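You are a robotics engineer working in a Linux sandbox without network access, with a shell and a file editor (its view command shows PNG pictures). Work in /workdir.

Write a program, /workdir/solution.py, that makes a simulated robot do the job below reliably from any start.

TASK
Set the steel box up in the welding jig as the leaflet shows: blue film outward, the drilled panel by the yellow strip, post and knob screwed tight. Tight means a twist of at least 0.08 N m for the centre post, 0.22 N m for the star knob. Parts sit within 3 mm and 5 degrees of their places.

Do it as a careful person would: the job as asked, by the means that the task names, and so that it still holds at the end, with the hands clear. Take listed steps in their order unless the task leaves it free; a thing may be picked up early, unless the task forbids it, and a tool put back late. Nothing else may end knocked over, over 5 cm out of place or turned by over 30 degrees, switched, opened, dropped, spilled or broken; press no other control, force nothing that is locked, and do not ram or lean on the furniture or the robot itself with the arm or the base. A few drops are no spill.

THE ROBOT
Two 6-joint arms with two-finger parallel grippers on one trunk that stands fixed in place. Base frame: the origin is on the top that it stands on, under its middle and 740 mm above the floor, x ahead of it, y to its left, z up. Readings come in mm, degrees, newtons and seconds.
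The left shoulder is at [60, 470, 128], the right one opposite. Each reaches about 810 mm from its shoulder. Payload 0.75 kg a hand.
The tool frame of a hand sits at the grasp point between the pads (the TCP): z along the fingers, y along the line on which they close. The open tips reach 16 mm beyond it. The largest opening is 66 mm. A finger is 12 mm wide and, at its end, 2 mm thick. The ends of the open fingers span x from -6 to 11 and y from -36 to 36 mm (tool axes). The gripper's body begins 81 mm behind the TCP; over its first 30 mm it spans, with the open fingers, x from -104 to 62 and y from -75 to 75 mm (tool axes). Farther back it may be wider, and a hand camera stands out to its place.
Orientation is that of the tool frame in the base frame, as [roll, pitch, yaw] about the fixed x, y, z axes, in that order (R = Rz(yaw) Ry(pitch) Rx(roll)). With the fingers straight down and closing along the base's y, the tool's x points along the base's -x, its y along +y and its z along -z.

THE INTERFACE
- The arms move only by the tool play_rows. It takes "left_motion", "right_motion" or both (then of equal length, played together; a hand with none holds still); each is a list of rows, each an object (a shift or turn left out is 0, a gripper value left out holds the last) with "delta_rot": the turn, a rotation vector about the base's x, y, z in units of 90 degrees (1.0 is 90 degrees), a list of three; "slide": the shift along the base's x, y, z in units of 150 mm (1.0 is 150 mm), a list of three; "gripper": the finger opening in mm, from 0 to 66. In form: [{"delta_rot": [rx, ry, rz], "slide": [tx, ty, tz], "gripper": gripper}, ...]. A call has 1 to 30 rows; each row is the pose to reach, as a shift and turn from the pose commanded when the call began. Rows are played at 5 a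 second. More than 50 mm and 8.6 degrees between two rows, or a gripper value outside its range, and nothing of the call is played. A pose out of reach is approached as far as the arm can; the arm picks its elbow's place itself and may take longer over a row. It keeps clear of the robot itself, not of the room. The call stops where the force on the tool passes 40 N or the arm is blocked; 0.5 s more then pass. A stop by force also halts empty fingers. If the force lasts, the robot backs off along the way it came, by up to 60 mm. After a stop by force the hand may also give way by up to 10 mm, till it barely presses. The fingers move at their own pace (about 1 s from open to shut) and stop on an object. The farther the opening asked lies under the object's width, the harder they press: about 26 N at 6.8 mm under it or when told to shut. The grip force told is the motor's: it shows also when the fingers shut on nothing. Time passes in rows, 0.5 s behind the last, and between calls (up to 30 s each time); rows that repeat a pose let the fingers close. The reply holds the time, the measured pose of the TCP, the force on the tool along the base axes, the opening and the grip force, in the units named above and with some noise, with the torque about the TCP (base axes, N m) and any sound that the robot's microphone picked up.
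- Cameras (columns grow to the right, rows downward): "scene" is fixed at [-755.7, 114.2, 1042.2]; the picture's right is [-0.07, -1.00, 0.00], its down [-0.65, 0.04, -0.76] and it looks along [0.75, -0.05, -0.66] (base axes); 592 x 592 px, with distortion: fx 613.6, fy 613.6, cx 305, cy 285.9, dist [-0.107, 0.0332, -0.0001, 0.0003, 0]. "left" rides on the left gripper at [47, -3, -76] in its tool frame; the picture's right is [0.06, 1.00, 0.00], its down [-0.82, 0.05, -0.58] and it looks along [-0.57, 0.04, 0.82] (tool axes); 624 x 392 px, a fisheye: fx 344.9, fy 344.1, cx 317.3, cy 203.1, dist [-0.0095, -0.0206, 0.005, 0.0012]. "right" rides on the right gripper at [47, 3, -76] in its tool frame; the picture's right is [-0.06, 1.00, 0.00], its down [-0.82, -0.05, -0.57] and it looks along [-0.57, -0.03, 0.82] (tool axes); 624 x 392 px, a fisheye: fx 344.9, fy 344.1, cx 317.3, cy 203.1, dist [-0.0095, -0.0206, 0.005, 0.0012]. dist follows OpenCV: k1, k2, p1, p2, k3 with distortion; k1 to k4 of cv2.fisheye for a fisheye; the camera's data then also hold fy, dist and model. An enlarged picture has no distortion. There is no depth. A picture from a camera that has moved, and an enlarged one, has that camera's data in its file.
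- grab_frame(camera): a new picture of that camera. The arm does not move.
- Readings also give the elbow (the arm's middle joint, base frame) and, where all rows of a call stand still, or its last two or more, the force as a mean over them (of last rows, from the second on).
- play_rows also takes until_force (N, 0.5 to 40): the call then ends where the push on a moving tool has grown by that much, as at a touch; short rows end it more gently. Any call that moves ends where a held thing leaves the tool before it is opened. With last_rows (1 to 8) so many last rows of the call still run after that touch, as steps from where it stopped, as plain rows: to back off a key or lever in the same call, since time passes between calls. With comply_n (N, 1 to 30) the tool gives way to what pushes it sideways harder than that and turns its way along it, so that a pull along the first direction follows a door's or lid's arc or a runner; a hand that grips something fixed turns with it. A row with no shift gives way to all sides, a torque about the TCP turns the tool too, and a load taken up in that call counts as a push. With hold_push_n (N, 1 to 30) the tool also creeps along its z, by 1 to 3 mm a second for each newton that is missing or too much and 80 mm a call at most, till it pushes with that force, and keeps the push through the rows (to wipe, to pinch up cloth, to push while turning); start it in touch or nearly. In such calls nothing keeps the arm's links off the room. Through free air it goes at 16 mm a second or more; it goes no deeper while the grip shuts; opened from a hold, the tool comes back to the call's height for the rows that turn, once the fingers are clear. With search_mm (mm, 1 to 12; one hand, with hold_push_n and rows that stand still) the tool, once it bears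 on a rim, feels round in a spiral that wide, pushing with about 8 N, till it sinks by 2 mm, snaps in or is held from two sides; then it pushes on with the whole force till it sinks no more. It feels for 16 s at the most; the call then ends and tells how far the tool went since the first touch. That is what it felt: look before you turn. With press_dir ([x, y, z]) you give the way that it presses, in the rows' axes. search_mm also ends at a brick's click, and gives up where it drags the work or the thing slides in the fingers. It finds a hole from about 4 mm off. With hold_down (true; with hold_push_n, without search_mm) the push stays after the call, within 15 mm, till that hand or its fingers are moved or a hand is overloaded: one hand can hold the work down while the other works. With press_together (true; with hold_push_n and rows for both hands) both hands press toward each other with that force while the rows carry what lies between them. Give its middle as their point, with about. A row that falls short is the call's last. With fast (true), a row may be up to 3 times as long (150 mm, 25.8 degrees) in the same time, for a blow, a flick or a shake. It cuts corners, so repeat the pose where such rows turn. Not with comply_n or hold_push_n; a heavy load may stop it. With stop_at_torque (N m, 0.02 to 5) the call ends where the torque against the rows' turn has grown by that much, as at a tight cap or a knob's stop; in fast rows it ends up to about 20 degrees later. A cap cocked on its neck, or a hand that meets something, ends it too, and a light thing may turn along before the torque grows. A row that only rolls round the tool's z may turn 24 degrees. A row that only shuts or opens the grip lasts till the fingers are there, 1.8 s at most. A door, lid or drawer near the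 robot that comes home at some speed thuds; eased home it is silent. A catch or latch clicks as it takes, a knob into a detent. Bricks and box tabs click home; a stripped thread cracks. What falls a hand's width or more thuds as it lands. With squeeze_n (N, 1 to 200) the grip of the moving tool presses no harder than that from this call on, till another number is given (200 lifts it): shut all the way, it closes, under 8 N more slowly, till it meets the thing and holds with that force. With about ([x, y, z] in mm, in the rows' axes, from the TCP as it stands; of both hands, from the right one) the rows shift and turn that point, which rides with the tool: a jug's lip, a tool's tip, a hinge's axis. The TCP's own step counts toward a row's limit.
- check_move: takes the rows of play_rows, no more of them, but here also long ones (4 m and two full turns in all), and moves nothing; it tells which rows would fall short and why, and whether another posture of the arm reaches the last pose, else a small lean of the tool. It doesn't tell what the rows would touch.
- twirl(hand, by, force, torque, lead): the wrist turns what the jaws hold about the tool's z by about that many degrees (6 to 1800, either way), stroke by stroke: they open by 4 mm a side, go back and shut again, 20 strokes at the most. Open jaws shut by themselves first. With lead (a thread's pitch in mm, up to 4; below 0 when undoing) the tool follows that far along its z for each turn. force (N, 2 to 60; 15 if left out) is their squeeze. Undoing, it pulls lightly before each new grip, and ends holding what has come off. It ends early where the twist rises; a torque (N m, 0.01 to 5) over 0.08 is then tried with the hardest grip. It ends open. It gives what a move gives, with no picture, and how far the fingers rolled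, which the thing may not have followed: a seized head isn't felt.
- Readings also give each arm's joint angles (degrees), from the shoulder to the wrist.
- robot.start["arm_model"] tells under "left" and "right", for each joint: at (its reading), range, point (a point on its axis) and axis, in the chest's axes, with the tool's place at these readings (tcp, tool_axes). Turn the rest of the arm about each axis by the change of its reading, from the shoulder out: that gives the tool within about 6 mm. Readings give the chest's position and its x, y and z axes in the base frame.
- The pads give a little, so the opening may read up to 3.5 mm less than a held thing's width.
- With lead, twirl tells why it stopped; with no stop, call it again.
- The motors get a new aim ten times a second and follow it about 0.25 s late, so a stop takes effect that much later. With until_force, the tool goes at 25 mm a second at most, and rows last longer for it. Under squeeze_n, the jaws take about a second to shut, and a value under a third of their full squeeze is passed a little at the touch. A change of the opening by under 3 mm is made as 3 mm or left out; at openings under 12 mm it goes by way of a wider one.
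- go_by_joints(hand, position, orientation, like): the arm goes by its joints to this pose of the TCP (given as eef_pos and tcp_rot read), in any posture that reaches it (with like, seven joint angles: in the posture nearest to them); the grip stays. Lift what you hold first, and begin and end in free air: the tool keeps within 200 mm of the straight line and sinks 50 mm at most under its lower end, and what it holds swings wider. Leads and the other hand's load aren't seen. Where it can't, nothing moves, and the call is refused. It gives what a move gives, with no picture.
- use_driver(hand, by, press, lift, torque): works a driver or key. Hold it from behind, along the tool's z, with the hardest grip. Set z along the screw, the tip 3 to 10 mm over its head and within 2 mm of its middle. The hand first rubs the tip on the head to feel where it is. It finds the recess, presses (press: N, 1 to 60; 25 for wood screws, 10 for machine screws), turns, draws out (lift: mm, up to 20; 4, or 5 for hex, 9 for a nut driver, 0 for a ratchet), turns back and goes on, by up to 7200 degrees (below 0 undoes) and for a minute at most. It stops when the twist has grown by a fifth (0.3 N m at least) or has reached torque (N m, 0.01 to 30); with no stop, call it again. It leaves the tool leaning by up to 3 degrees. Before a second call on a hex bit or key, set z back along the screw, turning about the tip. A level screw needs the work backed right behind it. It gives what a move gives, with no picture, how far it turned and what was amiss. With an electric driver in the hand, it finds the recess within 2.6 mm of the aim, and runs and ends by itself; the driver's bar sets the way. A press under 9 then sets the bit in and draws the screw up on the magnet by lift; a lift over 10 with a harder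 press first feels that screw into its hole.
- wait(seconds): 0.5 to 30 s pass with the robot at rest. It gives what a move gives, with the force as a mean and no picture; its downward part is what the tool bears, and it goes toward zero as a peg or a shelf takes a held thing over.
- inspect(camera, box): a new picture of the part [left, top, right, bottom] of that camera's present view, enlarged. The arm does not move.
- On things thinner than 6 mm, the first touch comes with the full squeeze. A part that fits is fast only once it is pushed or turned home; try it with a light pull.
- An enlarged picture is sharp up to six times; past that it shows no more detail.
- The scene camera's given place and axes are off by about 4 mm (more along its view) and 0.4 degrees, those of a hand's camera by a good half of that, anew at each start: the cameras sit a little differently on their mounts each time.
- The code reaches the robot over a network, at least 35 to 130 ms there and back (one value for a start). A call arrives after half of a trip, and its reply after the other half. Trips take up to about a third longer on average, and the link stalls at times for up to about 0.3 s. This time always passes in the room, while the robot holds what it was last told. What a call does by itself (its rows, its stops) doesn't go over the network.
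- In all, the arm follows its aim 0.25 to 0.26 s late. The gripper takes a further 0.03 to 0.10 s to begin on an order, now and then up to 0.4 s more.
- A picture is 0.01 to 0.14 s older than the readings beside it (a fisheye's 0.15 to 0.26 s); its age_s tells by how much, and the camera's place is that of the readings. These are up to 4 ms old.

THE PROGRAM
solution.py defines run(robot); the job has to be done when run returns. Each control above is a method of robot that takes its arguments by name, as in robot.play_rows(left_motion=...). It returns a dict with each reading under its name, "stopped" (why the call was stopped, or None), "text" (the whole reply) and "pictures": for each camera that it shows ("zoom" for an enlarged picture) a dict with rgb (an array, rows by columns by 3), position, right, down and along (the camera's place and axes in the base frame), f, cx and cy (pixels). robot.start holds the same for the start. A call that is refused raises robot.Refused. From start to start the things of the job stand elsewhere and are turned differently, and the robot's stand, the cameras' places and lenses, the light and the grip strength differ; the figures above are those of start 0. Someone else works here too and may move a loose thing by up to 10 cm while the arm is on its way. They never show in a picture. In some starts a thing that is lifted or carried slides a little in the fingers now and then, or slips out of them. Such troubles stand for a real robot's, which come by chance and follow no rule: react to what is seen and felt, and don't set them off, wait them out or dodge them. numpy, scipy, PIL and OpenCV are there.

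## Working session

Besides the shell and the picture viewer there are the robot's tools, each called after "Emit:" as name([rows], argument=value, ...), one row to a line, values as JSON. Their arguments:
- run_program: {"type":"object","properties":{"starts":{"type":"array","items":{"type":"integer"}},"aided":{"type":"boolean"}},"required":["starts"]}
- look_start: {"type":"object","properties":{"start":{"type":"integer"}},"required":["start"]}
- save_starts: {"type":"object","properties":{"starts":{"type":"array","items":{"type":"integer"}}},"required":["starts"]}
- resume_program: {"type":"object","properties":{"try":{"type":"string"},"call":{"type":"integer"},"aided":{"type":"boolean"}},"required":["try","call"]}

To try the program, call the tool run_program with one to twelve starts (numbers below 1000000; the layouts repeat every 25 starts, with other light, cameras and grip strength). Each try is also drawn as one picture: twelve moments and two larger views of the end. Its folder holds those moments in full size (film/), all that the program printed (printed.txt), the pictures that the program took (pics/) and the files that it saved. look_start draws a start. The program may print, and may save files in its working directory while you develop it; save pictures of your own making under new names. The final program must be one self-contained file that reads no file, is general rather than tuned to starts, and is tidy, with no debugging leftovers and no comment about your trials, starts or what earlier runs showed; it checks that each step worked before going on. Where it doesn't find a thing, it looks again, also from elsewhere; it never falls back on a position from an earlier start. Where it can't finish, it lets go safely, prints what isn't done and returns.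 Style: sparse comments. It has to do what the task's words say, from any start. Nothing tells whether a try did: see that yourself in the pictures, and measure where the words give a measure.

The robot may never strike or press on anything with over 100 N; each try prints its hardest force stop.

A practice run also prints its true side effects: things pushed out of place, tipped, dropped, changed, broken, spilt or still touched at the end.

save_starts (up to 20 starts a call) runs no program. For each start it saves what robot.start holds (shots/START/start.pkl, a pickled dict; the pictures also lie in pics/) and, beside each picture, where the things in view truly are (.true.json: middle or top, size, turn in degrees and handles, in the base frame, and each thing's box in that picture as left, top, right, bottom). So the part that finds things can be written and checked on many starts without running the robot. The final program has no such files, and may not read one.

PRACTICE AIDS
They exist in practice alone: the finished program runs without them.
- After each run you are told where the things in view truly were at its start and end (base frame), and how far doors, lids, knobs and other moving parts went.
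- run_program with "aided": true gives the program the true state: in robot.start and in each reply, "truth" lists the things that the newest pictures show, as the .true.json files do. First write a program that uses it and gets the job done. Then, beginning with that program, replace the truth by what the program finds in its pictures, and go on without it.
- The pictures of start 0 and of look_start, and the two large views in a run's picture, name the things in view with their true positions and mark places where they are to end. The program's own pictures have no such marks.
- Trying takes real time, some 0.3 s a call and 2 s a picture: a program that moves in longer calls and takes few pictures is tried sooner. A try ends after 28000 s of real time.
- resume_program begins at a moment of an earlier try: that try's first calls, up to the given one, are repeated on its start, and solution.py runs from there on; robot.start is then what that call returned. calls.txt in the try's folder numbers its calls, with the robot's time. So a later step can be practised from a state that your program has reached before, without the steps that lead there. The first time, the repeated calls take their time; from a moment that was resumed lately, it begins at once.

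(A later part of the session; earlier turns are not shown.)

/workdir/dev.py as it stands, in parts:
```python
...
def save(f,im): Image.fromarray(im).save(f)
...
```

View /workdir/runs/068_start195/film.png

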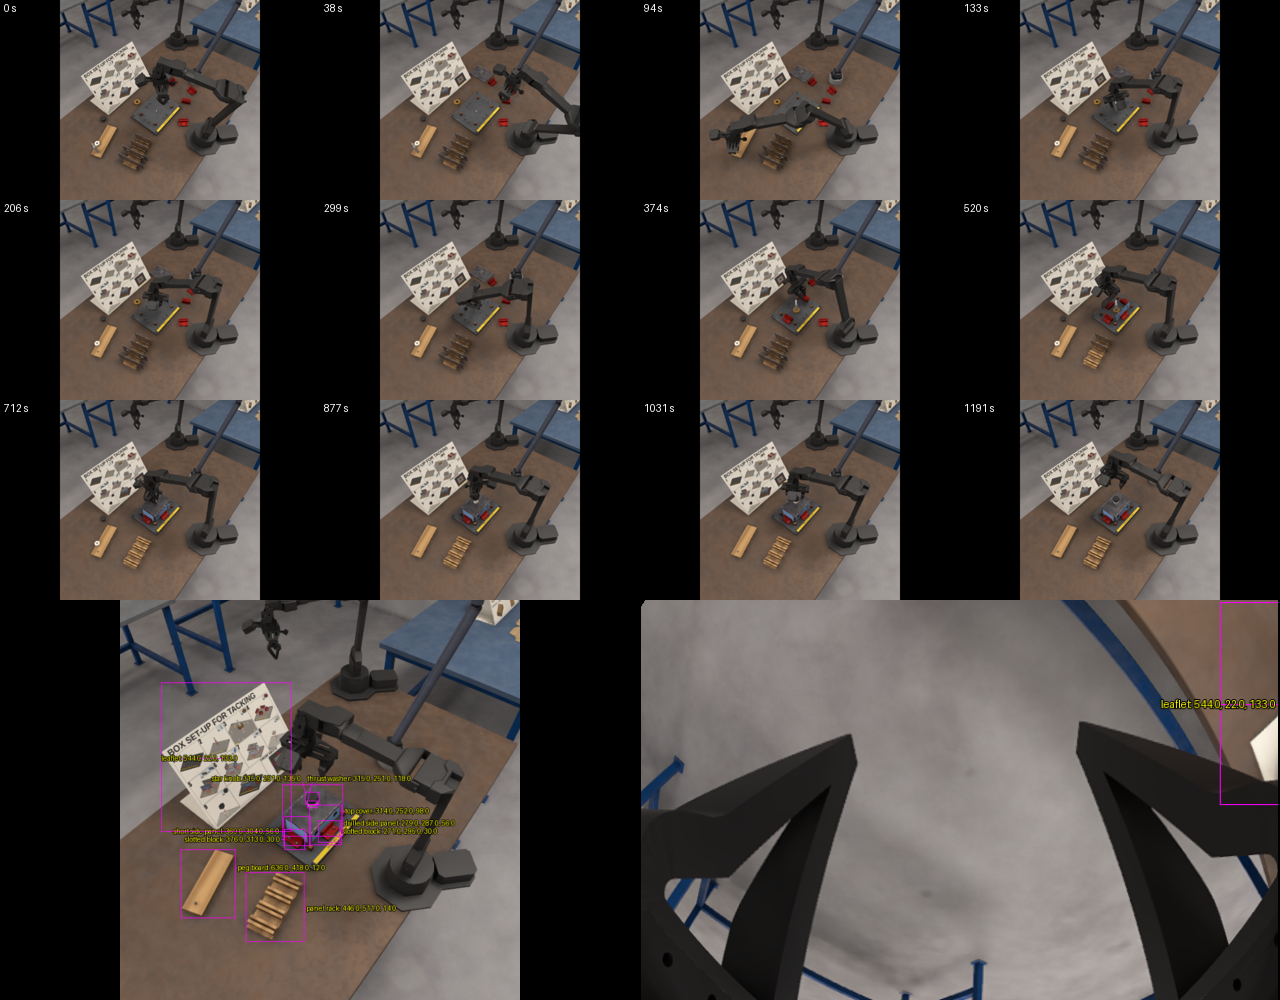

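```bash
cd /workdir; head -c 1500 runs/068_start195/calls.txt; echo; tail -n 14 runs/068_start195/calls.txt | cut -c1-420; ls runs/068_start195/pics | tail -5; ls runs/068_start195/pics | wc -l; cat t38.py | head -40
```

```text
1 0.8 s go_by_joints
2 2.0 s play_rows
3 2.1 s grab_frame
4 2.7 s grab_frame
5 2.8 s grab_frame
6 2.9 s check_move
7 5.3 s play_rows
8 6.9 s play_rows
9 7.0 s inspect
10 8.9 s play_rows
11 8.9 s grab_frame
12 9.3 s check_move
13 12.7 s play_rows
14 12.8 s grab_frame
15 13.2 s check_move
16 16.6 s play_rows
17 16.7 s grab_frame
18 17.1 s check_move
19 22.5 s play_rows
20 22.6 s grab_frame
21 22.9 s check_move
22 26.3 s play_rows
23 26.4 s grab_frame
24 26.6 s check_move
25 30.0 s play_rows
26 30.1 s grab_frame
27 30.4 s check_move
28 33.6 s play_rows
29 33.7 s grab_frame
30 34.0 s check_move
31 37.8 s play_rows
32 37.9 s grab_frame
33 38.3 s check_move
34 41.3 s play_rows
35 41.3 s grab_frame
36 41.5 s check_move
37 43.5 s play_rows
38 43.5 s grab_frame
39 43.7 s check_move
40 45.9 s play_rows
41 45.9 s grab_frame
42 46.1 s check_move
43 48.3 s play_rows
44 48.4 s grab_frame
45 48.5 s check_move
46 50.9 s play_rows
47 51.0 s grab_frame
48 51.1 s check_move
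49 53.1 s play_rows
50 53.2 s grab_frame
51 53.3 s check_move
52 56.1 s play_rows
53 56.2 s grab_frame
54 56.3 s check_move
55 58.5 s play_rows
56 58.6 s grab_frame
57 83.6 s check_move
58 88.8 s play_rows
59 88.9 s grab_frame
60 90.4 s play_rows
61 91.6 s play_rows
62 92.8 s play_rows
63 94.0 s play_rows
64 95.2 s play_rows
65 96.4 s play_rows
66 98.0 s play_rows
67 99.6 s play_rows
68 99.8 s check_move
69 105.0 s play_rows
70 105.0 s grab_frame
71 107.8 s play_rows
72 109.0 s play_rows
73 109.0 s grab_frame
74 111.8 s play
734 1175.2 s wait
735 1176.2 s wait
736 1177.2 s play_rows
737 1178.3 s wait
738 1179.4 s wait
739 1180.4 s play_rows
740 1181.5 s wait
741 1182.5 s wait
742 1184.1 s play_rows
743 1186.1 s play_rows
744 1186.9 s go_by_joints
745 1187.0 s grab_frame
746 1188.7 s play_rows
747 1190.5 s play_rows
647_left.png
651_left.json
651_left.png
799_left.json
799_left.png
236
from dev import *
import time
class A:
    shoulder=vec(60,470,128); load=0
def setup(run):
    L=loadlog(run); a=Arm.__new__(Arm); a.shoulder=vec(60,470,128); a.load=0; a.mirror=1; a.model=Calibration(a.shoulder); a.model.x=L['x']; a.model.mount=L['mount']
    w=World(a.shoulder); vs=[e for e in L['log'] if e['kind']=='view']
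    return L,a,w,vs
def at(w,e,key='before'):
    for t,T in zip([w.jig,w.leaflet,w.rack,w.board]+w.parts,e[key]): t.T=T
    w.ground+=[t.centre[:2] for t in w.known()]
def plan(P,part,seat):
    t=time.time()
    def seats():
        yield seat
        yield from P.stopovers(part,seat,part.rest+(not part.relaid))
    for s in seats():
        c=P.choose(part,s)
        if c:
            k=P.placing(part,c.grip.G,c.grip.width,s,P.world.obstacles(part))[1]
            T=part.T@c.G
            print(part.name,part.centre,'cost %.1f gripcost %.1f w%d o%d lean %d'%(c.cost,c.grip.cost,c.grip.width,c.opening,lean(T)),'bold' if s.manner is BOLD else '','direct' if s is seat else 'stop tilt %d lean %d'%(angle(s.goal(k)[:3,2],Z),lean(s.goal(k)@c.grip.G)),P.arm.model.joints(T,0),'palm %.1f'%apply(T,PALM)[:,2].min(),'%.1fs'%(time.time()-t))
            return None if s is seat else s.goal(k)
    print(part.name,part.centre,'NONE','%.1fs'%(time.time()-t))
def chain_plan(P,part,seat):
    part.relaid=False
    for _ in range(5):
        T=plan(P,part,seat)
        if T is None: return
        part.T=T; part.relaid=True
if __name__=='__main__':
  for run,name in (('028_start17','washer'),('028_start3','cover'),('028_start5','blocks'),('028_start0','knob'),('028_start1','knob')):
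    L,a,w,vs=setup(run); print(run)
    e=[e for e in vs if e['tag']=='centre post'][0]; at(w,e); P=Planner(a,w); jig=w.jig
    seat={'washer':Seat(jig,spun(PLATE+97),(20,)),'cover':Seat(jig,spun(PLATE+67,180),(42,8)),'blocks':Seat(jig,[block_pose(s) for s in range(4)],(16,)),'knob':Seat(jig,spun(PLATE+114),(4,),steepest=3)}[name]
    for part in (w.blocks if name=='blocks' else [getattr(w,name)]):
        chain_plan(P,part,seat); part.T=None
```

```bash
cd /workdir; python3 - <<'E'
from PIL import Image
import glob
W=Image.new('RGB',(1300,520))
for i,s in enumerate(range(188,198)):
    f=sorted(glob.glob(f'runs/068_start{s}/film/*.png'))[-1]
    im=Image.open(f).convert('RGB').crop((235,135,385,285)).resize((260,260),Image.LANCZOS)
    W.paste(im,(i%5*260,i//5*260))
W.save('/tmp/a.png')
E
```

```text
(no output)
```

View /tmp/a.png

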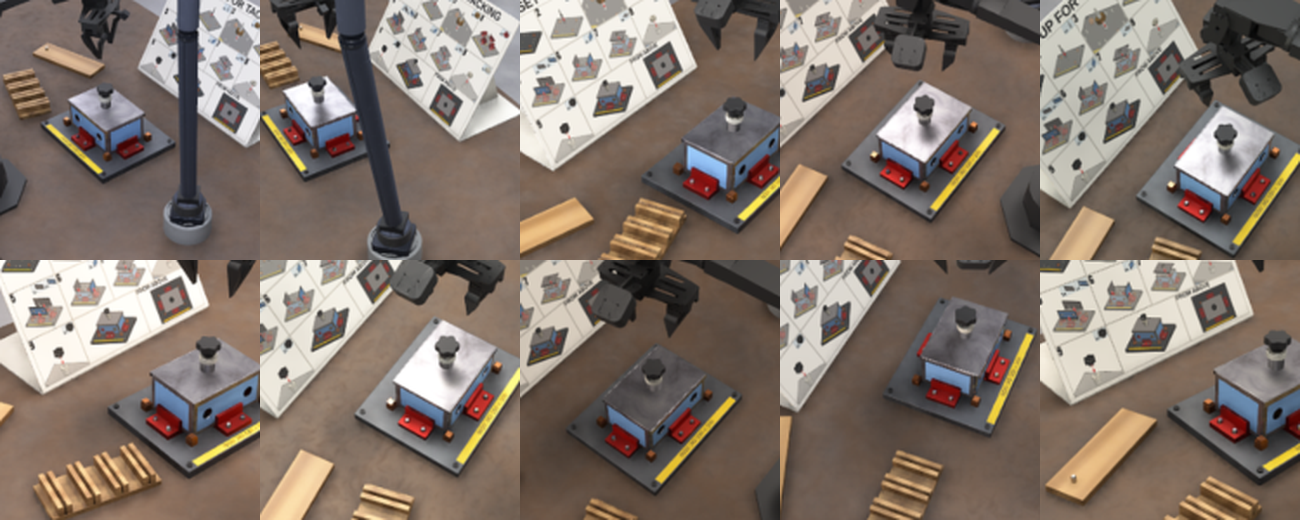

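```bash
cd /workdir; cat src/m_job.py
```

```text
def spun(height, step=15):
    return [pose(Z * height, rz(a)) for a in range(0, 360, step)]


def block_pose(side):
    """Side 0 faces away from the yellow strip, side 2 lies along it."""
    R = rz(90 * side)
    return pose(R @ vec(0, PINS[1 - side % 2] - 9.55, PLATE), R)


def panel_pose(side):
    return block_pose(side) @ pose((0, -11.5, 5))


Thread = collections.namedtuple("Thread", "level turns torque hold width")


class Job(Handler):
    """The steps of the leaflet, done by the left arm."""

    def __init__(self, robot):
        super().__init__(robot, "left")
        self.helper = Handler(robot, "right", self.world)
        self.tight = []
        CELL[0] = self  #dev

    def sits(self, part, T, place):
        """Whether a pose is near enough to a place; a picture tells the height of a slender part poorly."""
        panel = part in self.world.panels
        weights = vec(1, 1, 0.5 if panel or part.period < 180 else 1)
        off = vec(norm(apply(T - place, part.middle) * weights), angle(T[:3, 2], Z))
        return (off < ((2.1, 2.2) if panel else (2.8, 4))).all()

    def locate(self, part, place):
        """A part's pose in the jig, near a place, or None. Where it seems amiss, a second picture decides."""
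        w, found, earlier = self.world, None, []
        for turn in (None, 60, -60):
            for view in [self.arm.look()] if turn is None else self.view_from_above(apply(w.jig.T, place[:3, 3]), turn):
                part.T, part.base, before = w.jig.T @ place, None, w.jig.T
                self.anchor(view)
                for first in earlier:
                    first.T = w.jig.T @ inv(before) @ first.T
                views = earlier + [view] + (self.from_afar(part) if part.radius > 60 else [])
                fit = fit_near(views, part, w.jig.T @ place, self.screens(part))
                if fit.share > part.shows and fit.count > 25:
                    part.T, found = fit.T, inv(w.jig.T) @ fit.T
                    if earlier or self.sits(part, found, place):
                        return found
                    earlier = [view]
        if found is None:
            w.lose(part)
        else:
            part.T = w.jig.T @ found
        return found

    def seated(self, part, seat):
        """The pose of a seat in which a part is seen to have come to rest, or None."""
        jig = self.world.jig
        if part.T is None and part.last is None:
            return None
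        near = inv(jig.T) @ (part.last if part.T is None else part.T)
        place = min(seat.poses, key=lambda P: sum(gap(P, near)))
        if norm((place - near)[:2, 3]) > 12:
            return None
        T = self.locate(part, place)
        if T is None or not self.sits(part, T, place):
            say('TROUBLE not in place', part.name, loud=True)  #dev
            return None
        part.T, part.base = jig.T @ levelled(T, place[2, 3]), jig
        return place

    def convey(self, part, seat):
        """Bring a part to its seat or, if it cannot get there as it lies, to a place where it can be taken anew."""
        stopovers = functools.partial(self.planner.stopovers, part, seat)

        def seats():
            return itertools.chain([] if part.fallen else [seat], stopovers(part.rest + (not part.relaid)))

        if not self.held:
            self.misses = 0
            self.take(part, seats)
        first = [] if part.fallen or self.misses >= 3 else [seat, self.bound_for]
        target, k = self.destination(itertools.chain(first, stopovers()))
        self.insert(target, k)
        self.release()
        part.relaid = target is not seat
        if target.base is self.world.rack:
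            self.world.lose(part)

    def fetch(self, part, seat):
        """Have the right arm bring a part into the left one's reach."""
        w, helper, own = self.world, self.helper, self.world.jig.T
        stopovers = functools.partial(self.planner.stopovers, part, seat, bringer=helper.arm)
        self.park()
        CELL[0] = helper  #dev
        try:
            if not helper.arm.model.ready:
                helper.calibrate()
            w.rebase(helper.arm.model.jig())
            helper.take(part, stopovers)
            helper.insert(*helper.destination(itertools.chain([helper.bound_for], stopovers())))
            helper.release()
        except Trouble as mishap:
            say('TROUBLE helper', mishap, loud=True)  #dev
            helper.recover()
        helper.withdraw()
        helper.park()
        CELL[0] = self  #dev
        w.rebase(own)
        if part.T is not None:
            w.lose(part)

    def mount(self, parts, seat):
        """Get like parts into the poses of a seat."""
        waiting = list(parts)
        self.planner.shunned = []
        TAG[0] = parts[0].name  #dev
        for _ in range(9 + 3 * len(parts)):
            part = waiting[0]
            try:
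                self.convey(part, seat)
            except Trouble as mishap:
                say('TROUBLE', mishap, loud=True)  #dev
                self.misses += 1
                if not self.held:
                    waiting.append(waiting.pop(0))
                self.recover()
                if self.held:
                    continue
                if isinstance(mishap, OutOfReach) and norm(part.last[:3, 3] - self.helper.arm.shoulder) < 560:
                    self.fetch(part, seat)
            place = self.seated(part, seat)
            if place is not None:
                say('MOUNTED', part.name)  #dev
                waiting.remove(part)
                if not waiting:
                    return
                seat.poses = [P for P in seat.poses if P is not place]
            elif part.T is None and part.last is not None:
                self.take_stock(self.views_round(part.last[:3, 3]))
        raise Trouble("the %s cannot be brought to its place" % waiting[0].name)

    def wrench(self, most):
        """Turn on in small steps till the wrist bears the most torque, or for as far as the fingers may slip."""
        arm, twists, end = self.arm, [0.0, 0.0], self.arm.rolled + 41
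        while arm.rolled < end and len(twists) < 14 and np.mean(twists[-2:]) < most:
            arm.roll(arm.rolled + (3 if max(twists) > 0.29 else 6))
            twists.append(arm.mean_twist(2))
            say('wrench', arm.q[5], twists[-1], arm.opening, truth(self, self.TT))  #dev
        return float(max(np.mean(twists[-2:]), np.mean(twists[-5:])))

    def screw(self, part, thread):
        """Turn a part down its thread; the twist that the wrist bore at the end."""
        arm, jig = self.arm, self.world.jig
        axis = vec(*-arm.model.x[24:26], 0)
        TAG[0] = 'screw'; self.TT = part  #dev

        def over(rise, roll):
            T = pose(apply(jig.T, Z * (thread.level + thread.hold + rise)), downward(0))
            return T @ pose(R=rz(roll - arm.joints(T)[5])) @ pose(-axis)

        # The fingers meet the knob between its lobes.
        roll = -168 + (heading(over(0, -168)[:3, 1]) - heading(part.T[:3, 1])) % 60
        if not self.go(over(50, roll), thread.width + 24, [over(0, roll)]):
            raise Trouble("there is no way to the %s" % part.name)
        arm.settle(over(25, roll), axis, (0.8, 0.8, 1.5, 1, 1, 2))
        left, twist = 360 * thread.turns, 0.0
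        for _ in range(2 * round(thread.turns) + 3):
            arm.settle(over(0, roll), axis, (0.45, 0.45, 1, 0.6, 0.6, 3))
            if arm.grip(0) < thread.width / 2:
                raise Trouble("the %s is not on its thread" % part.name)
            free = left < 5 or arm.roll(min(125, roll + left), stop_at_torque=0.06 + thread.torque / 2)
            say('rolled', free, arm.q[5], arm.twist, arm.opening, arm.miss(over(0, arm.q[5]), axis), truth(self, part))  #dev
            if not free or roll + left <= 125:
                twist = self.wrench(thread.torque + 0.14)
            left -= arm.q[5] - roll
            arm.grip(thread.width + 14)
            say('opened', left, twist, truth(self, part))  #dev
            if twist > thread.torque + 0.14 or left < 0 and twist > 1.5 * thread.torque:
                break
            roll = -168 + (arm.q[5] + 168) % 60
            arm.roll(roll)
        arm.line(over(50, arm.q[5]), 9)
        arm.fix_aim()
        return twist

    def fasten(self, part, seat, thread):
        """Set a part on its thread and screw it tight."""
        jig, twist = self.world.jig, 0.0
        self.mount([part], seat)
        for _ in range(3):
            try:
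                twist = self.screw(part, thread)
            except Trouble as mishap:
                say('TROUBLE', mishap, loud=True)  #dev
                self.recover()
            T = self.locate(part, pose(Z * thread.level))
            if T is None:
                self.mount([part], seat)
                continue
            part.T, part.base = jig.T @ levelled(T, thread.level), jig
            if T[2, 3] < thread.level + 2.5 and twist > thread.torque + 0.02:
                say('TIGHT', part.name, twist, loud=True)  #dev
                self.tight.append(part)
                return
        raise Trouble("the %s cannot be screwed tight" % part.name)

    def assemble(self):
        w = self.world
        jig = w.jig
        TAG[0] = 'calib'  #dev
        self.helper.stand_aside()
        self.get_bearings()
        say('lost', [p.name for p in w.parts if p.T is None])  #dev
        self.fasten(w.post, Seat(jig, spun(PLATE + 4), (7,)), Thread(PLATE, turns=3, torque=0.08, hold=60, width=16))
        self.mount([w.ring], Seat(jig, spun(PLATE), (117, 72)))
        blocks = sorted(w.blocks, key=lambda b: 999 if b.T is None else heading(b.centre - self.arm.shoulder))
        self.mount(blocks, Seat(jig, [block_pose(side) for side in range(4)], (16,)))
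        self.mount([w.drilled], Seat(jig, [panel_pose(2)], (23,)))
        self.mount([w.plain], Seat(jig, [panel_pose(0)], (23,)))
        self.mount(w.short, Seat(jig, [panel_pose(1), panel_pose(3)], (23,), hover=92, bulge=3.5))
        self.mount([w.cover], Seat(jig, spun(PLATE + 67, 180), (42, 8)))
        self.mount([w.washer], Seat(jig, spun(PLATE + 97), (20,)))
        self.fasten(w.knob, Seat(jig, spun(PLATE + 114), (4,), steepest=3),
                    Thread(PLATE + 107, turns=6.25, torque=0.22, hold=29, width=40))

    def undone(self):
        w = self.world
        return (["set the %s in place" % part.name for part in w.parts if part.base is not w.jig]
                + ["tighten the %s" % part.name for part in (w.post, w.knob) if part not in self.tight])


def run(robot):
    job = Job(robot)
    try:
        job.assemble()
        say('DONE', loud=True)  #dev
    except Exception as trouble:
        if not isinstance(trouble, Trouble): traceback.print_exc(file=sys.stdout)  #dev
        print("Stopped because %s. Not done: %s." % (trouble, ", ".join(job.undone())))
    job.withdraw()
    dump()  #dev
```

```bash
cd /workdir; cat src/l_hands.py
```

```text
class Handler(Scout):
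    """Takes parts and sets them down."""

    PROBES = ((0, 0), (0, 0), (0, 0.9), (0, -0.9), (1.2, 0), (-1.2, 0))

    def __init__(self, robot, side, world=None):
        super().__init__(robot, side, world)
        self.planner = Planner(self.arm, self.world)
        self.width, self.clear, self.misses, self.bound_for = 0.0, 0.0, 0, None

    @property
    def tip(self):
        """The foot of the held part in the tool's frame."""
        return inv(self.G)[:3, 3]

    def approach(self, part, seats):
        """Stand off a part, with a plan to take it for the first of these seats that it can be brought to."""
        arm, planner = self.arm, self.planner
        turns, looks = [0, 70], 0
        for _ in range(24):
            if part.T is None:
                self.seek(part)
            plan = next(filter(None, (planner.choose(part, seat) for seat in seats())), None)
            if plan is None and turns:
                self.look_closely(part, turns.pop(0))
                continue
            if plan is None:
                self.world.lose(part)
                raise OutOfReach("the %s cannot be taken where it lies" % part.name)
            T = part.T @ plan.G
            say('plan', part, 'cost %.1f width %d opening %d lean %d' % (plan.cost, plan.grip.width, plan.opening, lean(T)), 'BOLD %.1f' % plan.grip.cost if plan.seat.manner is BOLD else '', arm.joints(T))  #dev
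            if not self.go(planner.standoff(T), plan.opening, [T]):
                planner.shun(T)
                continue
            if self.review(arm.look(), part) and (gap(part.T @ plan.G, T) < vec(8 + looks, 5 + 2 * looks)).all():
                around = self.world.surroundings(part)
                cost, opening = planner.taking(part, part.T @ plan.G, plan.grip.width, around, plan.seat.manner)
                if cost < math.inf:
                    return plan._replace(opening=opening)
            looks += 1
            if looks > 6:
                break
        raise Trouble("the %s is not where it was seen" % part.name)

    def close_in(self, part, G, opening):
        """Bring the open fingers round a part."""
        arm, T = self.arm, part.T @ G
        arm.fix_aim()
        arm.line(backed(T, 24), grip=opening)
        arm.settle(backed(T, 22), Z * TIPS, (0.8, 0.8, 1.5, 1, 1, 1))
        free = all(arm.creep(backed(T, back), Z * TIPS, (0.5, 0.5, 0.5, 0.8, 0.8, 1)) for back in (10, 0))
        if free and arm.q[2] < 32 and part.radius < 30:
            # The outstretched arm strays by more than a small part allows.
            fit = polish(arm.look(), part, part.T, self.screens(part), (3, 3, 2, 0.3, 0.3, 3))
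            say('between', fit.share, fit.count, deviation(fit.T @ G, T))  #dev
            part.T = fit.T if fit.share > 0.7 else part.T
            T = part.T @ G
        if free:
            arm.settle(T, Z * TIPS, (0.8, 0.8, 0.8, 1.2, 1.2, 1.2), 5)
        say('at grip', arm.miss(T, Z * TIPS))  #dev
        if norm(arm.miss(T, Z * TIPS)[:3]) > (4.5 if free else 2.5):
            raise Trouble("the fingers met something on their way to the %s" % part.name)

    def take(self, part, seats):
        arm = self.arm
        _, self.bound_for, grip, G, opening = self.approach(part, seats)
        self.planner.shun(part.T @ G, 1.5)
        self.close_in(part, G, opening)
        T = part.T @ G
        part.T, G = T @ inv(grip.G), grip.G
        lift = self.planner.lift(part)
        self.width = arm.grip(0)
        say('gripped', self.width, arm.miss(T, Z * TIPS))  #dev
        if not max(grip.width - 4.5, 0.5) < self.width < grip.width + grip.play:
            arm.grip(opening)
            raise Trouble("the %s was missed" % part.name)
        self.planner.shunned.pop()
        self.held, self.width, part.base = part, max(grip.width, self.width), None
        slid = inv(part.T @ G) @ arm.T
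        self.G = G @ pose(slid[:3, 3] * (1, 0, 1), rot(rotvec(slid[:3, :3]) * Y))
        arm.load = part.mass
        T = arm.T
        self.clear = T[2, 3] + lift
        if not arm.line(shifted(T, Z * lift), 7):
            raise Trouble("the %s does not come free" % part.name)
        self.width = max(grip.width, arm.opening)
        say('lifted', arm.miss(shifted(T, Z * lift), Z * TIPS), arm.opening)  #dev

    def destination(self, seats):
        """The first of these seats that the held part can be brought to, and the number of its pose."""
        obstacles = self.world.obstacles(self.held)
        for seat in seats:
            cost, k = self.planner.placing(self.held, self.G, self.width, seat, obstacles)
            if cost < math.inf:
                return seat, k
        raise Trouble("the %s cannot be set down as it is held" % self.held.name)

    def sight(self, seat):
        """Measure where the seat is and how the part sits in the fingers."""
        views = [self.arm.look()]
        if seat.base is self.world.rack:
            self.follow_rack(views, 12, (-3, 0, 3))
            return
        if seat.base:
            self.anchor(views[0])
        afar = self.from_afar(self.held) if self.held in self.world.panels else []
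        if afar and self.fit_in_hand(views + afar):
            return
        if not self.fit_in_hand(views, FAINT if self.misses else 0.55) and seat.base:
            raise Trouble("the %s does not show in the fingers" % self.held.name)

    def lower(self, at, end):
        """Go down in short strokes to a height, or till the part bears on something; the height that was reached."""
        arm, tip = self.arm, self.tip
        height = -arm.miss(at(0), tip)[2]
        for _ in range(8):
            step = (height - end) / max(1, math.ceil((height - end) / 10))
            free = arm.creep(at(height - step), tip, (0.45, 0.45, 0.8, 0.5, 0.5, 25 / self.held.radius))
            height = -arm.miss(at(0), tip)[2]
            if not free or height < end + 2:
                break
        return height

    def enter(self, seat, k, gate):
        """Thread the held part through a gate, feeling about for it if it catches."""
        arm, part = self.arm, self.held
        within = (0.4, 0.4, 1.2, 0.8, 0.8, min(0.8, 25 / part.radius))
        for aside in self.PROBES:
            def at(rise):
                return seat.over(k, rise, aside) @ self.G

            if gap(arm.T, at(gate + 3))[0] > 8:
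                arm.line(at(gate + 5), 9)
            arm.settle(at(gate + 3), self.tip, within)
            self.sight(seat)
            if (gap(arm.T, at(gate + 3)) > vec(12, 10)).any():
                raise Trouble("the %s has slid in the fingers" % part.name)
            arm.settle(at(gate + 3), self.tip, within)
            say('at gate', gate, aside, arm.miss(at(gate + 3), self.tip))  #dev
            height = self.lower(at, max(gate - 6, -1))
            if height < max(gate - 3, 1.5):
                return at, height
            arm.line(shifted(arm.T, Z * 6))
        raise Trouble("the %s does not go in" % part.name)

    def insert(self, seat, k):
        """Bring the held part into a seat."""
        arm, part = self.arm, self.held

        def at(rise, aside=0.0):
            return seat.over(k, rise, (0, aside)) @ self.G

        if not self.go(at(seat.hover, seat.bulge), beyond=[at(0)]):
            self.planner.shun(at(0))
            raise Trouble("there is no way to the place of the %s" % part.name)
        self.clear = arm.T[2, 3]
        arm.fix_aim()
        self.sight(seat)
        if seat.bulge:
            arm.settle(at(74, seat.bulge), self.tip, (0.8, 0.8, 2, 1, 1, 1))
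            arm.line(at(seat.gates[0] + 5, seat.bulge), 7)
        way, height = at, seat.hover
        for gate in seat.gates:
            way, height = self.enter(seat, k, gate)
        if height > 30 or not seat.gates:
            arm.line(way(9), 9)
            height = 9.0
        if height > 0.5:
            height = self.lower(way, -1 if seat.base else -3)
        if seat.base:
            if part not in (self.world.ring, self.world.washer):
                self.sight(seat)
            say('landed', round(height, 1), deviation(arm.T @ inv(self.G), seat.goal(k)))  #dev
            self.check_landing(seat, k)

    def check_landing(self, seat, k):
        """Make sure that the held part has gone home. If not, its tilt may tell which way to shift the next try."""
        part, landed = self.held, self.arm.T @ inv(self.G)
        far, turn = gap(landed, seat.goal(k))
        turn = turn if part.period >= 180 else angle(landed[:3, 2], Z)
        home, trim = far < 3.5 and turn < 3.5, 0 * Z
        if seat.base is self.world.rack:
            home = far < 12
        elif part in self.world.panels:
            # An end that lies too far out rides high on a corner foot of the jig, or slips askew past it.
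            off, rise = deviation(landed, seat.goal(k)), landed[2, 0] * part.skin[:, 0].max()
            askew = abs(off[0]) > 2 and abs(off[5]) > 1.1
            home = far < 6 and off[2] + abs(rise) < 6 and not askew
            trim = -np.clip(off[0] if askew else rise / 3, -1.1, 1.1) * seat.goal(k)[:3, 0]
        elif part is self.world.cover:
            # The higher lip rides on a panel.
            home = home and turn < 2.3
            trim = -1.3 * unit(landed[:3, 2] * (1, 1, 0))
        seat.trim = 0 * Z if home else 0.6 * seat.trim + trim
        if not home:
            raise Trouble("the %s does not go home" % part.name)

    def release(self):
        arm, part = self.arm, self.held
        part.T = arm.T @ inv(self.G)
        arm.grip(min(66, self.width + 10))
        self.held, arm.load = None, 0.0
        T = part.T @ self.G
        arm.line(backed(T, 20), 7)
        arm.line(self.planner.standoff(T))

    def recover(self):
        """After a mishap, get the hand clear and find out what became of the part in it."""
        arm, part = self.arm, self.held
        if part and arm.grip(0) < self.width / 3:
            part.T = arm.T @ inv(self.G)
            self.world.lose(part)
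            self.held, arm.load = None, 0.0
            arm.grip(min(66, self.width + 10))
        say('recover', arm.opening, bool(self.held))  #dev
        with contextlib.suppress(Trouble):
            if not self.held and arm.T[2, 3] < 170:
                arm.line(backed(arm.T, 20), 7)
            arm.line(raised(arm.T, self.clear if self.held else min(arm.T[2, 3] + 30, 200), arm.shoulder), 7)
        arm.fix_aim()
        if self.held:
            self.fit_in_hand([arm.look()])

    def withdraw(self):
        """Put down whatever is still held, and take the hand up and clear."""
        arm = self.arm
        with contextlib.suppress(Trouble):
            if self.held:
                self.insert(*self.destination(self.planner.stopovers(self.held)))
                self.release()
        with contextlib.suppress(Trouble):
            if self.held:
                arm.line(shifted(arm.T, -Z * self.held.lowest(arm.T @ inv(self.G))), 5, until_force=8)
        arm.grip(66 if arm.T[2, 3] > 160 else max(arm.opening, self.width + 10))
        with contextlib.suppress(Trouble):
            arm.line(raised(arm.T, 260, arm.shoulder))
```

```bash
cd /workdir; grep -h "wrench\|TIGHT\|rolled" runs/067_start180/say.txt | cut -c1-170 | head -60
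```

```text
160 v23 rolled True 124.35 0.08 14.60 [1.0 0.4 0.8 -0.0 -0.1 0.2] [([315.0, 251.0, 77.0], 175.0, 0)]
180 v23 rolled True 124.79 0.04 14.60 [0.4 0.2 0.3 -0.3 -0.1 0.3] [([315.0, 251.0, 76.0], -64.0, 0)]
202 v23 rolled True 125.14 0.08 14.60 [0.3 0.3 0.3 -0.1 0.0 0.3] [([315.0, 251.0, 76.0], 56.0, 0)]
228 v23 rolled True 124.57 0.09 14.60 [-0.2 0.0 -0.1 0.0 0.0 0.0] [([315.0, 251.0, 75.0], 177.0, 0)]
246 v23 rolled True -20.88 0.11 14.60 [-0.2 0.0 -0.4 0.1 0.1 -0.0] [([315.0, 251.0, 74.0], 82.0, 0)]
250 v23 wrench -14.58 0.12 14.60 [([315.0, 251.0, 74.0], 76.0, 0)]
253 v23 wrench -8.70 0.15 14.60 [([315.0, 251.0, 74.0], 72.0, 0)]
256 v23 wrench -2.62 0.16 14.60 [([315.0, 251.0, 74.0], 68.0, 0)]
260 v23 wrench 3.01 0.16 14.60 [([315.0, 251.0, 74.0], 64.0, 0)]
263 v23 wrench 9.38 0.17 14.60 [([315.0, 251.0, 74.0], 60.0, 0)]
266 v23 wrench 15.39 0.21 14.60 [([315.0, 251.0, 74.0], 56.0, 0)]
270 v23 wrench 21.24 0.18 14.60 [([315.0, 251.0, 74.0], 56.0, 0)]
274 v24 TIGHT centre post 0.19
1023 v108 rolled True 124.43 0.13 34.70 [-1.3 -1.2 1.2 0.6 0.6 -0.4] [([314.0, 251.0, 142.0], -41.0, 0)]
1044 v108 rolled True 124.22 0.11 34.70 [-1.1 -1.4 1.0 0.6 0.4 -0.5] [([314.0, 251.0, 141.0], 80.0, 0)]
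1064 v108 rolled True 124.69 0.11 34.70 [-1.1 -1.5 1.1 0.7 0.4 -0.5] [([314.0, 251.0, 140.0], -160.0, 0)]
1090 v108 rolled True 124.56 0.13 35.00 [-1.9 -1.9 1.2 0.9 0.3 -0.9] [([314.0, 251.0, 139.0], -39.0, 0)]
1117 v108 rolled True 124.68 0.13 35.00 [-1.8 -1.8 1.4 1.2 0.2 -1.1] [([315.0, 251.0, 138.0], 81.0, 0)]
1143 v108 rolled True 124.72 0.09 35.00 [-1.2 -1.4 -0.1 0.9 0.8 -0.5] [([314.0, 251.0, 137.0], -160.0, 0)]
1169 v108 rolled True 124.24 0.19 35.00 [-2.0 -1.6 1.0 0.2 0.3 -0.4] [([315.0, 251.0, 137.0], -39.0, 0)]
1190 v108 rolled True 124.17 0.12 35.00 [-1.9 -1.7 1.6 0.1 0.2 -0.4] [([314.0, 251.0, 136.0], 81.0, 0)]
1213 v108 rolled True 124.10 0.16 35.00 [-1.2 -1.5 -0.6 0.6 0.2 -0.6] [([314.0, 251.0, 135.0], -158.0, 0)]
1230 v108 rolled False -63.12 -0.24 35.00 [0.3 -0.5 0.9 0.6 -0.2 -0.6] [([315.0, 251.0, 135.0], 150.0, 0)]
1234 v108 wrench -58.17 0.20 35.00 [([315.0, 251.0, 135.0], 145.0, 0)]
1237 v108 wrench -52.60 0.16 35.00 [([315.0, 251.0, 135.0], 139.0, 0)]
1241 v108 wrench -46.69 0.18 35.00 [([315.0, 251.0, 135.0], 133.0, 0)]
1244 v108 wrench -40.22 0.18 35.00 [([315.0, 251.0, 135.0], 127.0, 0)]
1247 v108 wrench -34.54 0.18 35.00 [([315.0, 251.0, 135.0], 121.0, 0)]
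1251 v108 wrench -28.59 0.25 35.00 [([315.0, 251.0, 135.0], 115.0, 0)]
1254 v108 wrench -22.73 0.24 35.00 [([315.0, 251.0, 135.0], 109.0, 0)]
1267 v108 rolled True -142.05 -0.11 35.00 [-1.0 -0.7 1.1 0.8 0.0 -0.7] [([315.0, 251.0, 135.0], 109.0, 0)]
1271 v108 wrench -136.87 0.24 35.00 [([315.0, 251.0, 135.0], 104.0, 0)]
1274 v108 wrench -130.98 0.26 35.00 [([315.0, 251.0, 135.0], 98.0, 0)]
1278 v108 wrench -124.72 0.28 35.00 [([315.0, 251.0, 135.0], 92.0, 0)]
1281 v108 wrench -119.06 0.30 35.00 [([315.0, 251.0, 135.0], 87.0, 0)]
1284 v108 wrench -116.47 0.34 35.00 [([315.0, 251.0, 135.0], 84.0, 0)]
1288 v108 wrench -113.19 0.28 35.00 [([315.0, 251.0, 135.0], 81.0, 0)]
1291 v108 wrench -110.36 0.33 35.00 [([315.0, 251.0, 135.0], 78.0, 0)]
1294 v108 wrench -107.13 0.34 35.00 [([315.0, 251.0, 135.0], 75.0, 0)]
1298 v108 wrench -104.15 0.32 35.00 [([315.0, 251.0, 135.0], 72.0, 0)]
1301 v108 wrench -100.98 0.34 35.00 [([315.0, 251.0, 135.0], 68.0, 0)]
1313 v108 rolled True -159.87 -0.00 35.30 [-0.8 -0.9 1.0 0.9 -0.2 -0.9] [([315.0, 251.0, 135.0], 68.0, 0)]
1316 v108 wrench -154.90 0.34 35.30 [([315.0, 251.0, 135.0], 64.0, 0)]
1320 v108 wrench -151.66 0.36 35.30 [([315.0, 251.0, 135.0], 60.0, 0)]
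1323 v108 wrench -148.77 0.36 35.30 [([315.0, 251.0, 135.0], 58.0, 0)]
1326 v108 wrench -146.21 0.59 35.30 [([315.0, 251.0, 135.0], 55.0, 0)]
1331 v109 TIGHT star knob 0.48
```

```bash
cd /workdir; cat src/g_arm.py
```

```text
class Trouble(Exception):
    """A step did not work."""


class OutOfReach(Trouble):
    """A part lies where the arm cannot take it."""


class Arm:
    """One arm, steered in joint space with its droop and friction taken into account."""

    DROOP = vec(0, 0.16, 0.16, 0.75, 0.5, 0)
    BAND = vec(0.27, 0.19, 0.45, 0.08, 0.08, 0)
    SCATTER = vec(0.14, 0.16, 0.2, 0.1, 0.1, 0.1)
    LEEWAY = vec(0.15, 1, 1, 1.5, 1.5, 0.6)

    def __init__(self, robot, side):
        self.robot, self.side, self.mirror = robot, side, 1 if side == "left" else -1
        self.shoulder = vec(*robot.start["arm_model"][side]["point"][0][:2], 0) + vec(*robot.start["chest position"])
        self.model = Calibration(self.shoulder)
        self.load, self.lens, self.warmth = 0.0, None, None
        self.note(robot.start)
        self.guess_aim()

    def note(self, reply):
        self.reply = reply
        said = {k[len(self.side) + 1:]: v for k, v in reply.items() if k.startswith(self.side + "_")}
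        self.read = pose(said["eef_pos"], Rotation.from_euler("xyz", said["tcp_rot"], degrees=True).as_matrix())
        self.angles, self.opening = said["joint angles"], said["opening"]
        self.force = said["force"] + Z * 9.81 * self.load
        self.twist = -float(self.read[:3, 2] @ said["moment"])
        self.q = backward(self.read, self.shoulder, clamp=True)

    def guess_aim(self):
        """Estimate the commanded pose, after a call that moved it by itself."""
        self.bias, self.way, self.goal = np.zeros(6), np.zeros(6), self.q
        self.aim, self.sure = self.command(self.q, 0), False

    def fix_aim(self):
        """In free air, give the robot a commanded pose that is known exactly."""
        if not self.sure:
            self.guess_aim()
            try:
                self.note(self.robot.go_by_joints(
                    hand=self.side, position=self.aim[:3, 3].tolist(), like=self.angles,
                    orientation=Rotation.from_matrix(self.aim[:3, :3]).as_euler("xyz", degrees=True).tolist()))
                self.sure = not self.reply["stopped"]
            except self.robot.Refused:
                pass

    @property
    def T(self):
        return self.model.tool(self.q, self.load)

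    def afield(self, bearing, distance):
        """The point of the table that lies so far from the shoulder; the right arm's bearings are mirrored."""
        return self.shoulder * (1, 1, 0) + rz(bearing * self.mirror) @ X * distance

    def slack(self, q):
        """By how many degrees a posture keeps within the joints' limits."""
        if q is None:
            return -1e3
        q = q * (self.mirror, 1, 1, 1, 1, 1)
        return float(np.minimum(q - LOW, HIGH - q).min())

    def joints(self, T):
        q = self.model.joints(T, self.load)
        if self.slack(q) < -1.5:
            raise Trouble("a pose is out of reach")
        return q

    def command(self, q, way):
        band = self.BAND + vec(0, 0.075, 0, 0, 0, 0) * abs(self.model.torques(q, self.load))
        return forward(q - self.DROOP * self.model.torques(q, 1.4 * self.load) - self.bias + way * band, self.shoulder)

    def rows(self, aims):
        rows, last = [], 0 * Z
        for T in aims:
            turn = rotvec(T[:3, :3] @ self.aim[:3, :3].T)
            last = min(turn, turn - 360 * unit(turn), key=lambda r: norm(r - last))
            rows.append({"slide": ((T[:3, 3] - self.aim[:3, 3]) / 150).tolist(), "delta_rot": (last / 90).tolist()})
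        return rows

    def send(self, aims, grip=None, **options):
        """Play commanded poses; False if the robot stopped them."""
        steps, last = [], self.aim
        for T in aims:
            far, turn = gap(T, last)
            n = max(1, math.ceil(far / 49), math.ceil(turn / 8.5))
            steps += [blend(last, T, (i + 1) / n) for i in range(n)]
            last = T
        for i in range(0, len(steps), 30):
            rows = self.rows(steps[i:i + 30])
            if grip is not None:
                for row in rows:
                    row["gripper"] = float(np.clip(grip, 0, 66))
            try:
                self.note(self.robot.play_rows(**{self.side + "_motion": rows}, **options))
            except self.robot.Refused as refusal:
                say('REFUSED', refusal, loud=True)  #dev
                return False
            self.aim = steps[i + len(rows) - 1]
            if self.reply["stopped"] or "out of reach" in self.reply["text"]:
                self.guess_aim()
                return False
        return True

    def allows(self, corners):
        """Whether the robot would go through these postures without meeting itself, even if folded a little more."""
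        n, corners = 28 // len(corners), [q + (0, 0, 1.2 * (q[2] > 120), 0, 0, 0) for q in corners]
        path = [q for a, b in zip([self.q] + corners, corners) for q in np.linspace(a, b, n + 1)[1:]]
        rows = self.rows([self.command(q, 0) for q in path])
        try:
            text = self.robot.check_move(**{self.side + "_motion": rows})["text"]
            if "fall short" in text: say('CHECK', text[:300], *corners)  #dev
            return "fall short" not in text
        except self.robot.Refused:
            return True

    def follow(self, path, grip=None, learn=0.0, exact=False, rest=1, **options):
        """Go through these readings, one a row; a share of what is missed corrects the later commands."""
        aims, last, start, before = [], self.goal, self.goal, self.q
        for q in path:
            self.way = np.where(np.abs(q - last) > 0.02, np.sign(q - last), self.way)
            aims.append(self.command(q, self.way))
            last = q
        # The robot passes over very small changes of the command; a slight roll makes it take them up.
        aims += [aims[-1] @ pose(R=rz(1.2))] * exact + aims[-1:] * rest
        self.goal = last
        if not self.send(aims, grip, **options):
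            return False
        moved = (np.abs(last - start) > 0.02) | (np.abs(self.q - before) > 0.25) | (np.arange(6) > 2)
        # An almost straight elbow comes to rest anywhere, and its neighbours make up for it.
        miss = self.q - last
        straight = np.clip(1.5 - last[2] / 40, 0, 1)
        miss += miss[2] * straight * vec(0, 0.5, -1, 0, 0.5 * math.cos(math.radians(last[3])), 0)
        self.bias = np.clip(self.bias + learn * moved * miss, -self.LEEWAY, self.LEEWAY)
        return gap(self.read, forward(last, self.shoulder))[0] < 30

    def miss(self, T, point, step=0):
        now = self.model.tool(self.q + step, self.load)
        return np.concatenate([apply(T, point) - apply(now, point), rotvec(T[:3, :3] @ now[:3, :3].T)])

    def nudge(self, T, point, within, rows=1, free=True):
        """A small step toward a pose that stirs as few joints as will do, since each that moves adds scatter."""
        joints, now = self.model.frames(self.q, np.zeros(6))
        axes = np.array([R @ axis for (_, R), axis in zip(joints, AXES)])
        J = np.hstack([np.radians(np.cross(axes, apply(now, point) - [p for p, _ in joints])), axes]).T
        options = []
        for k in range(56, 64):
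            stirred, step = k >> np.arange(6) & 1, np.zeros(6)
            used = J * stirred / vec(*within)[:, None]
            for _ in range(2):
                pull = used.T @ (self.miss(T, point, step) / within) - 0.2 * step
                step += np.linalg.solve(used.T @ used + 0.2 * np.eye(6), pull)
            cost = norm(self.miss(T, point, step) / within) ** 2 + norm(used * self.SCATTER) ** 2
            options.append((cost, k, step, stirred))
        step, stirred = min(options)[2:]
        self.way = np.sign(step)
        self.goal = np.where(stirred, self.q, np.clip(self.goal, self.q - 0.1, self.q + 0.1))
        path = [self.goal + step * (i + 1) / rows for i in range(rows)]
        return self.follow(path, learn=0.5 * free, exact=rows == 1)

    def creep(self, T, point, within):
        """A short stroke toward a pose; False if something holds the point back."""
        start = apply(self.T, point)
        if not self.nudge(T, point, within, rows=2, free=False):
            raise Trouble("the arm was stopped")
        meant = apply(self.model.tool(self.goal, self.load), point)
        way = unit(meant - start)
        say('creep', (meant - apply(self.T, point)) @ way, -self.force @ way, self.miss(T, point))  #dev
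        return (meant - apply(self.T, point)) @ way < 2.8 or -self.force @ way < 6.5

    def settle(self, T, point=0 * Z, within=(0.4, 0.4, 1.2, 0.8, 0.8, 0.6), tries=7):
        """Bring a point of the tool to its place within so many mm and degrees."""
        for k in range(tries):
            miss = np.abs(self.miss(T, point) / within)
            if max(norm(miss[:2]), miss.max()) < 1 + 0.1 * k:
                break
            far, turn = gap(self.T, T)
            if not (self.line(T) if far > 7 or turn > 1.5 else self.nudge(T, point, within)):
                raise Trouble("the arm was stopped")

    def line(self, T, step=12.0, **options):
        start = self.T
        far, turn = gap(start, T)
        n = max(1, math.ceil(far / step), math.ceil(turn / 6))
        self.goal = self.q
        return self.follow([self.joints(blend(start, T, (i + 1) / n)) for i in range(n)], **options)

    def sweep(self, corners, grip=None, pace=1.0):
        """Go from corner to corner in joint space, easing in and out."""
        path, last = [], self.q
        for q in corners:
            poses = [forward(last + (q - last) * s, self.shoulder) for s in np.linspace(0, 1, 7)]
            rows = 6 * max(max(far / 44, turn / 8) for far, turn in map(gap, poses, poses[1:])) / pace
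            if rows > 0.05:
                speed = np.concatenate([[0.4], np.ones(max(0, math.ceil(rows - 0.8))), [0.4]])
                path += [last + (q - last) * s for s in np.cumsum(speed) / speed.sum()]
            last = q
        self.goal, self.bias = self.q, self.bias * 0.7
        if not self.follow(path or [last], grip, rest=2):
            raise Trouble("the arm was stopped on its way")

    def grip(self, opening, squeeze=200):
        self.send([self.aim] * 3, opening, squeeze_n=squeeze)
        return self.opening

    @property
    def rolled(self):
        return backward(self.aim, self.shoulder, clamp=True)[5]

    def roll(self, to, **options):
        """Turn the last joint alone; False if the robot stopped it."""
        turn = to - self.rolled
        n = math.ceil(abs(turn) / 8.4)
        self.goal = vec(*self.goal[:5], to)
        return self.send([self.aim @ pose(R=rz(turn * min(1, (i + 1) / n))) for i in range(n + 1)], **options)

    def mean_twist(self, count=3):
        """The torque with which the hand turns what it holds clockwise."""
        twists = []
        for _ in range(count):
            self.note(self.robot.wait(seconds=0.5))
            twists.append(self.twist)
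        return float(np.mean(twists))

    def look(self, centre=None, radius=0.0):
        """A picture from the hand, enlarged round a ball if one is given."""
        if centre is None:
            view = View(self.robot.grab_frame(camera=self.side)["pictures"][self.side])
        else:
            wide = self.lens
            p = apply(inv(self.T @ self.model.camera(wide.given)), centre)
            half = float(np.clip(wide.f[0] * radius / norm(p), 52, 190))
            c = np.clip(wide.pixels(p), half, vec(wide.w, wide.h) - half - 1)
            box = [int(v) for v in (*(c - half), *(c + half))]
            view = View(self.robot.inspect(camera=self.side, box=box)["pictures"]["zoom"])
        view.given = inv(self.read) @ view.T
        if self.lens:
            view.given[:3, 3] = self.lens.given[:3, 3]
        view.q, view.tool, view.warmth = self.q, self.T, self.warmth
        view.T = view.tool @ self.model.camera(view.given)
        view.mask_fingers(view.tool, self.opening + 1.2 * (self.load > 0))
        if centre is None:
            self.lens = view
        return view
```

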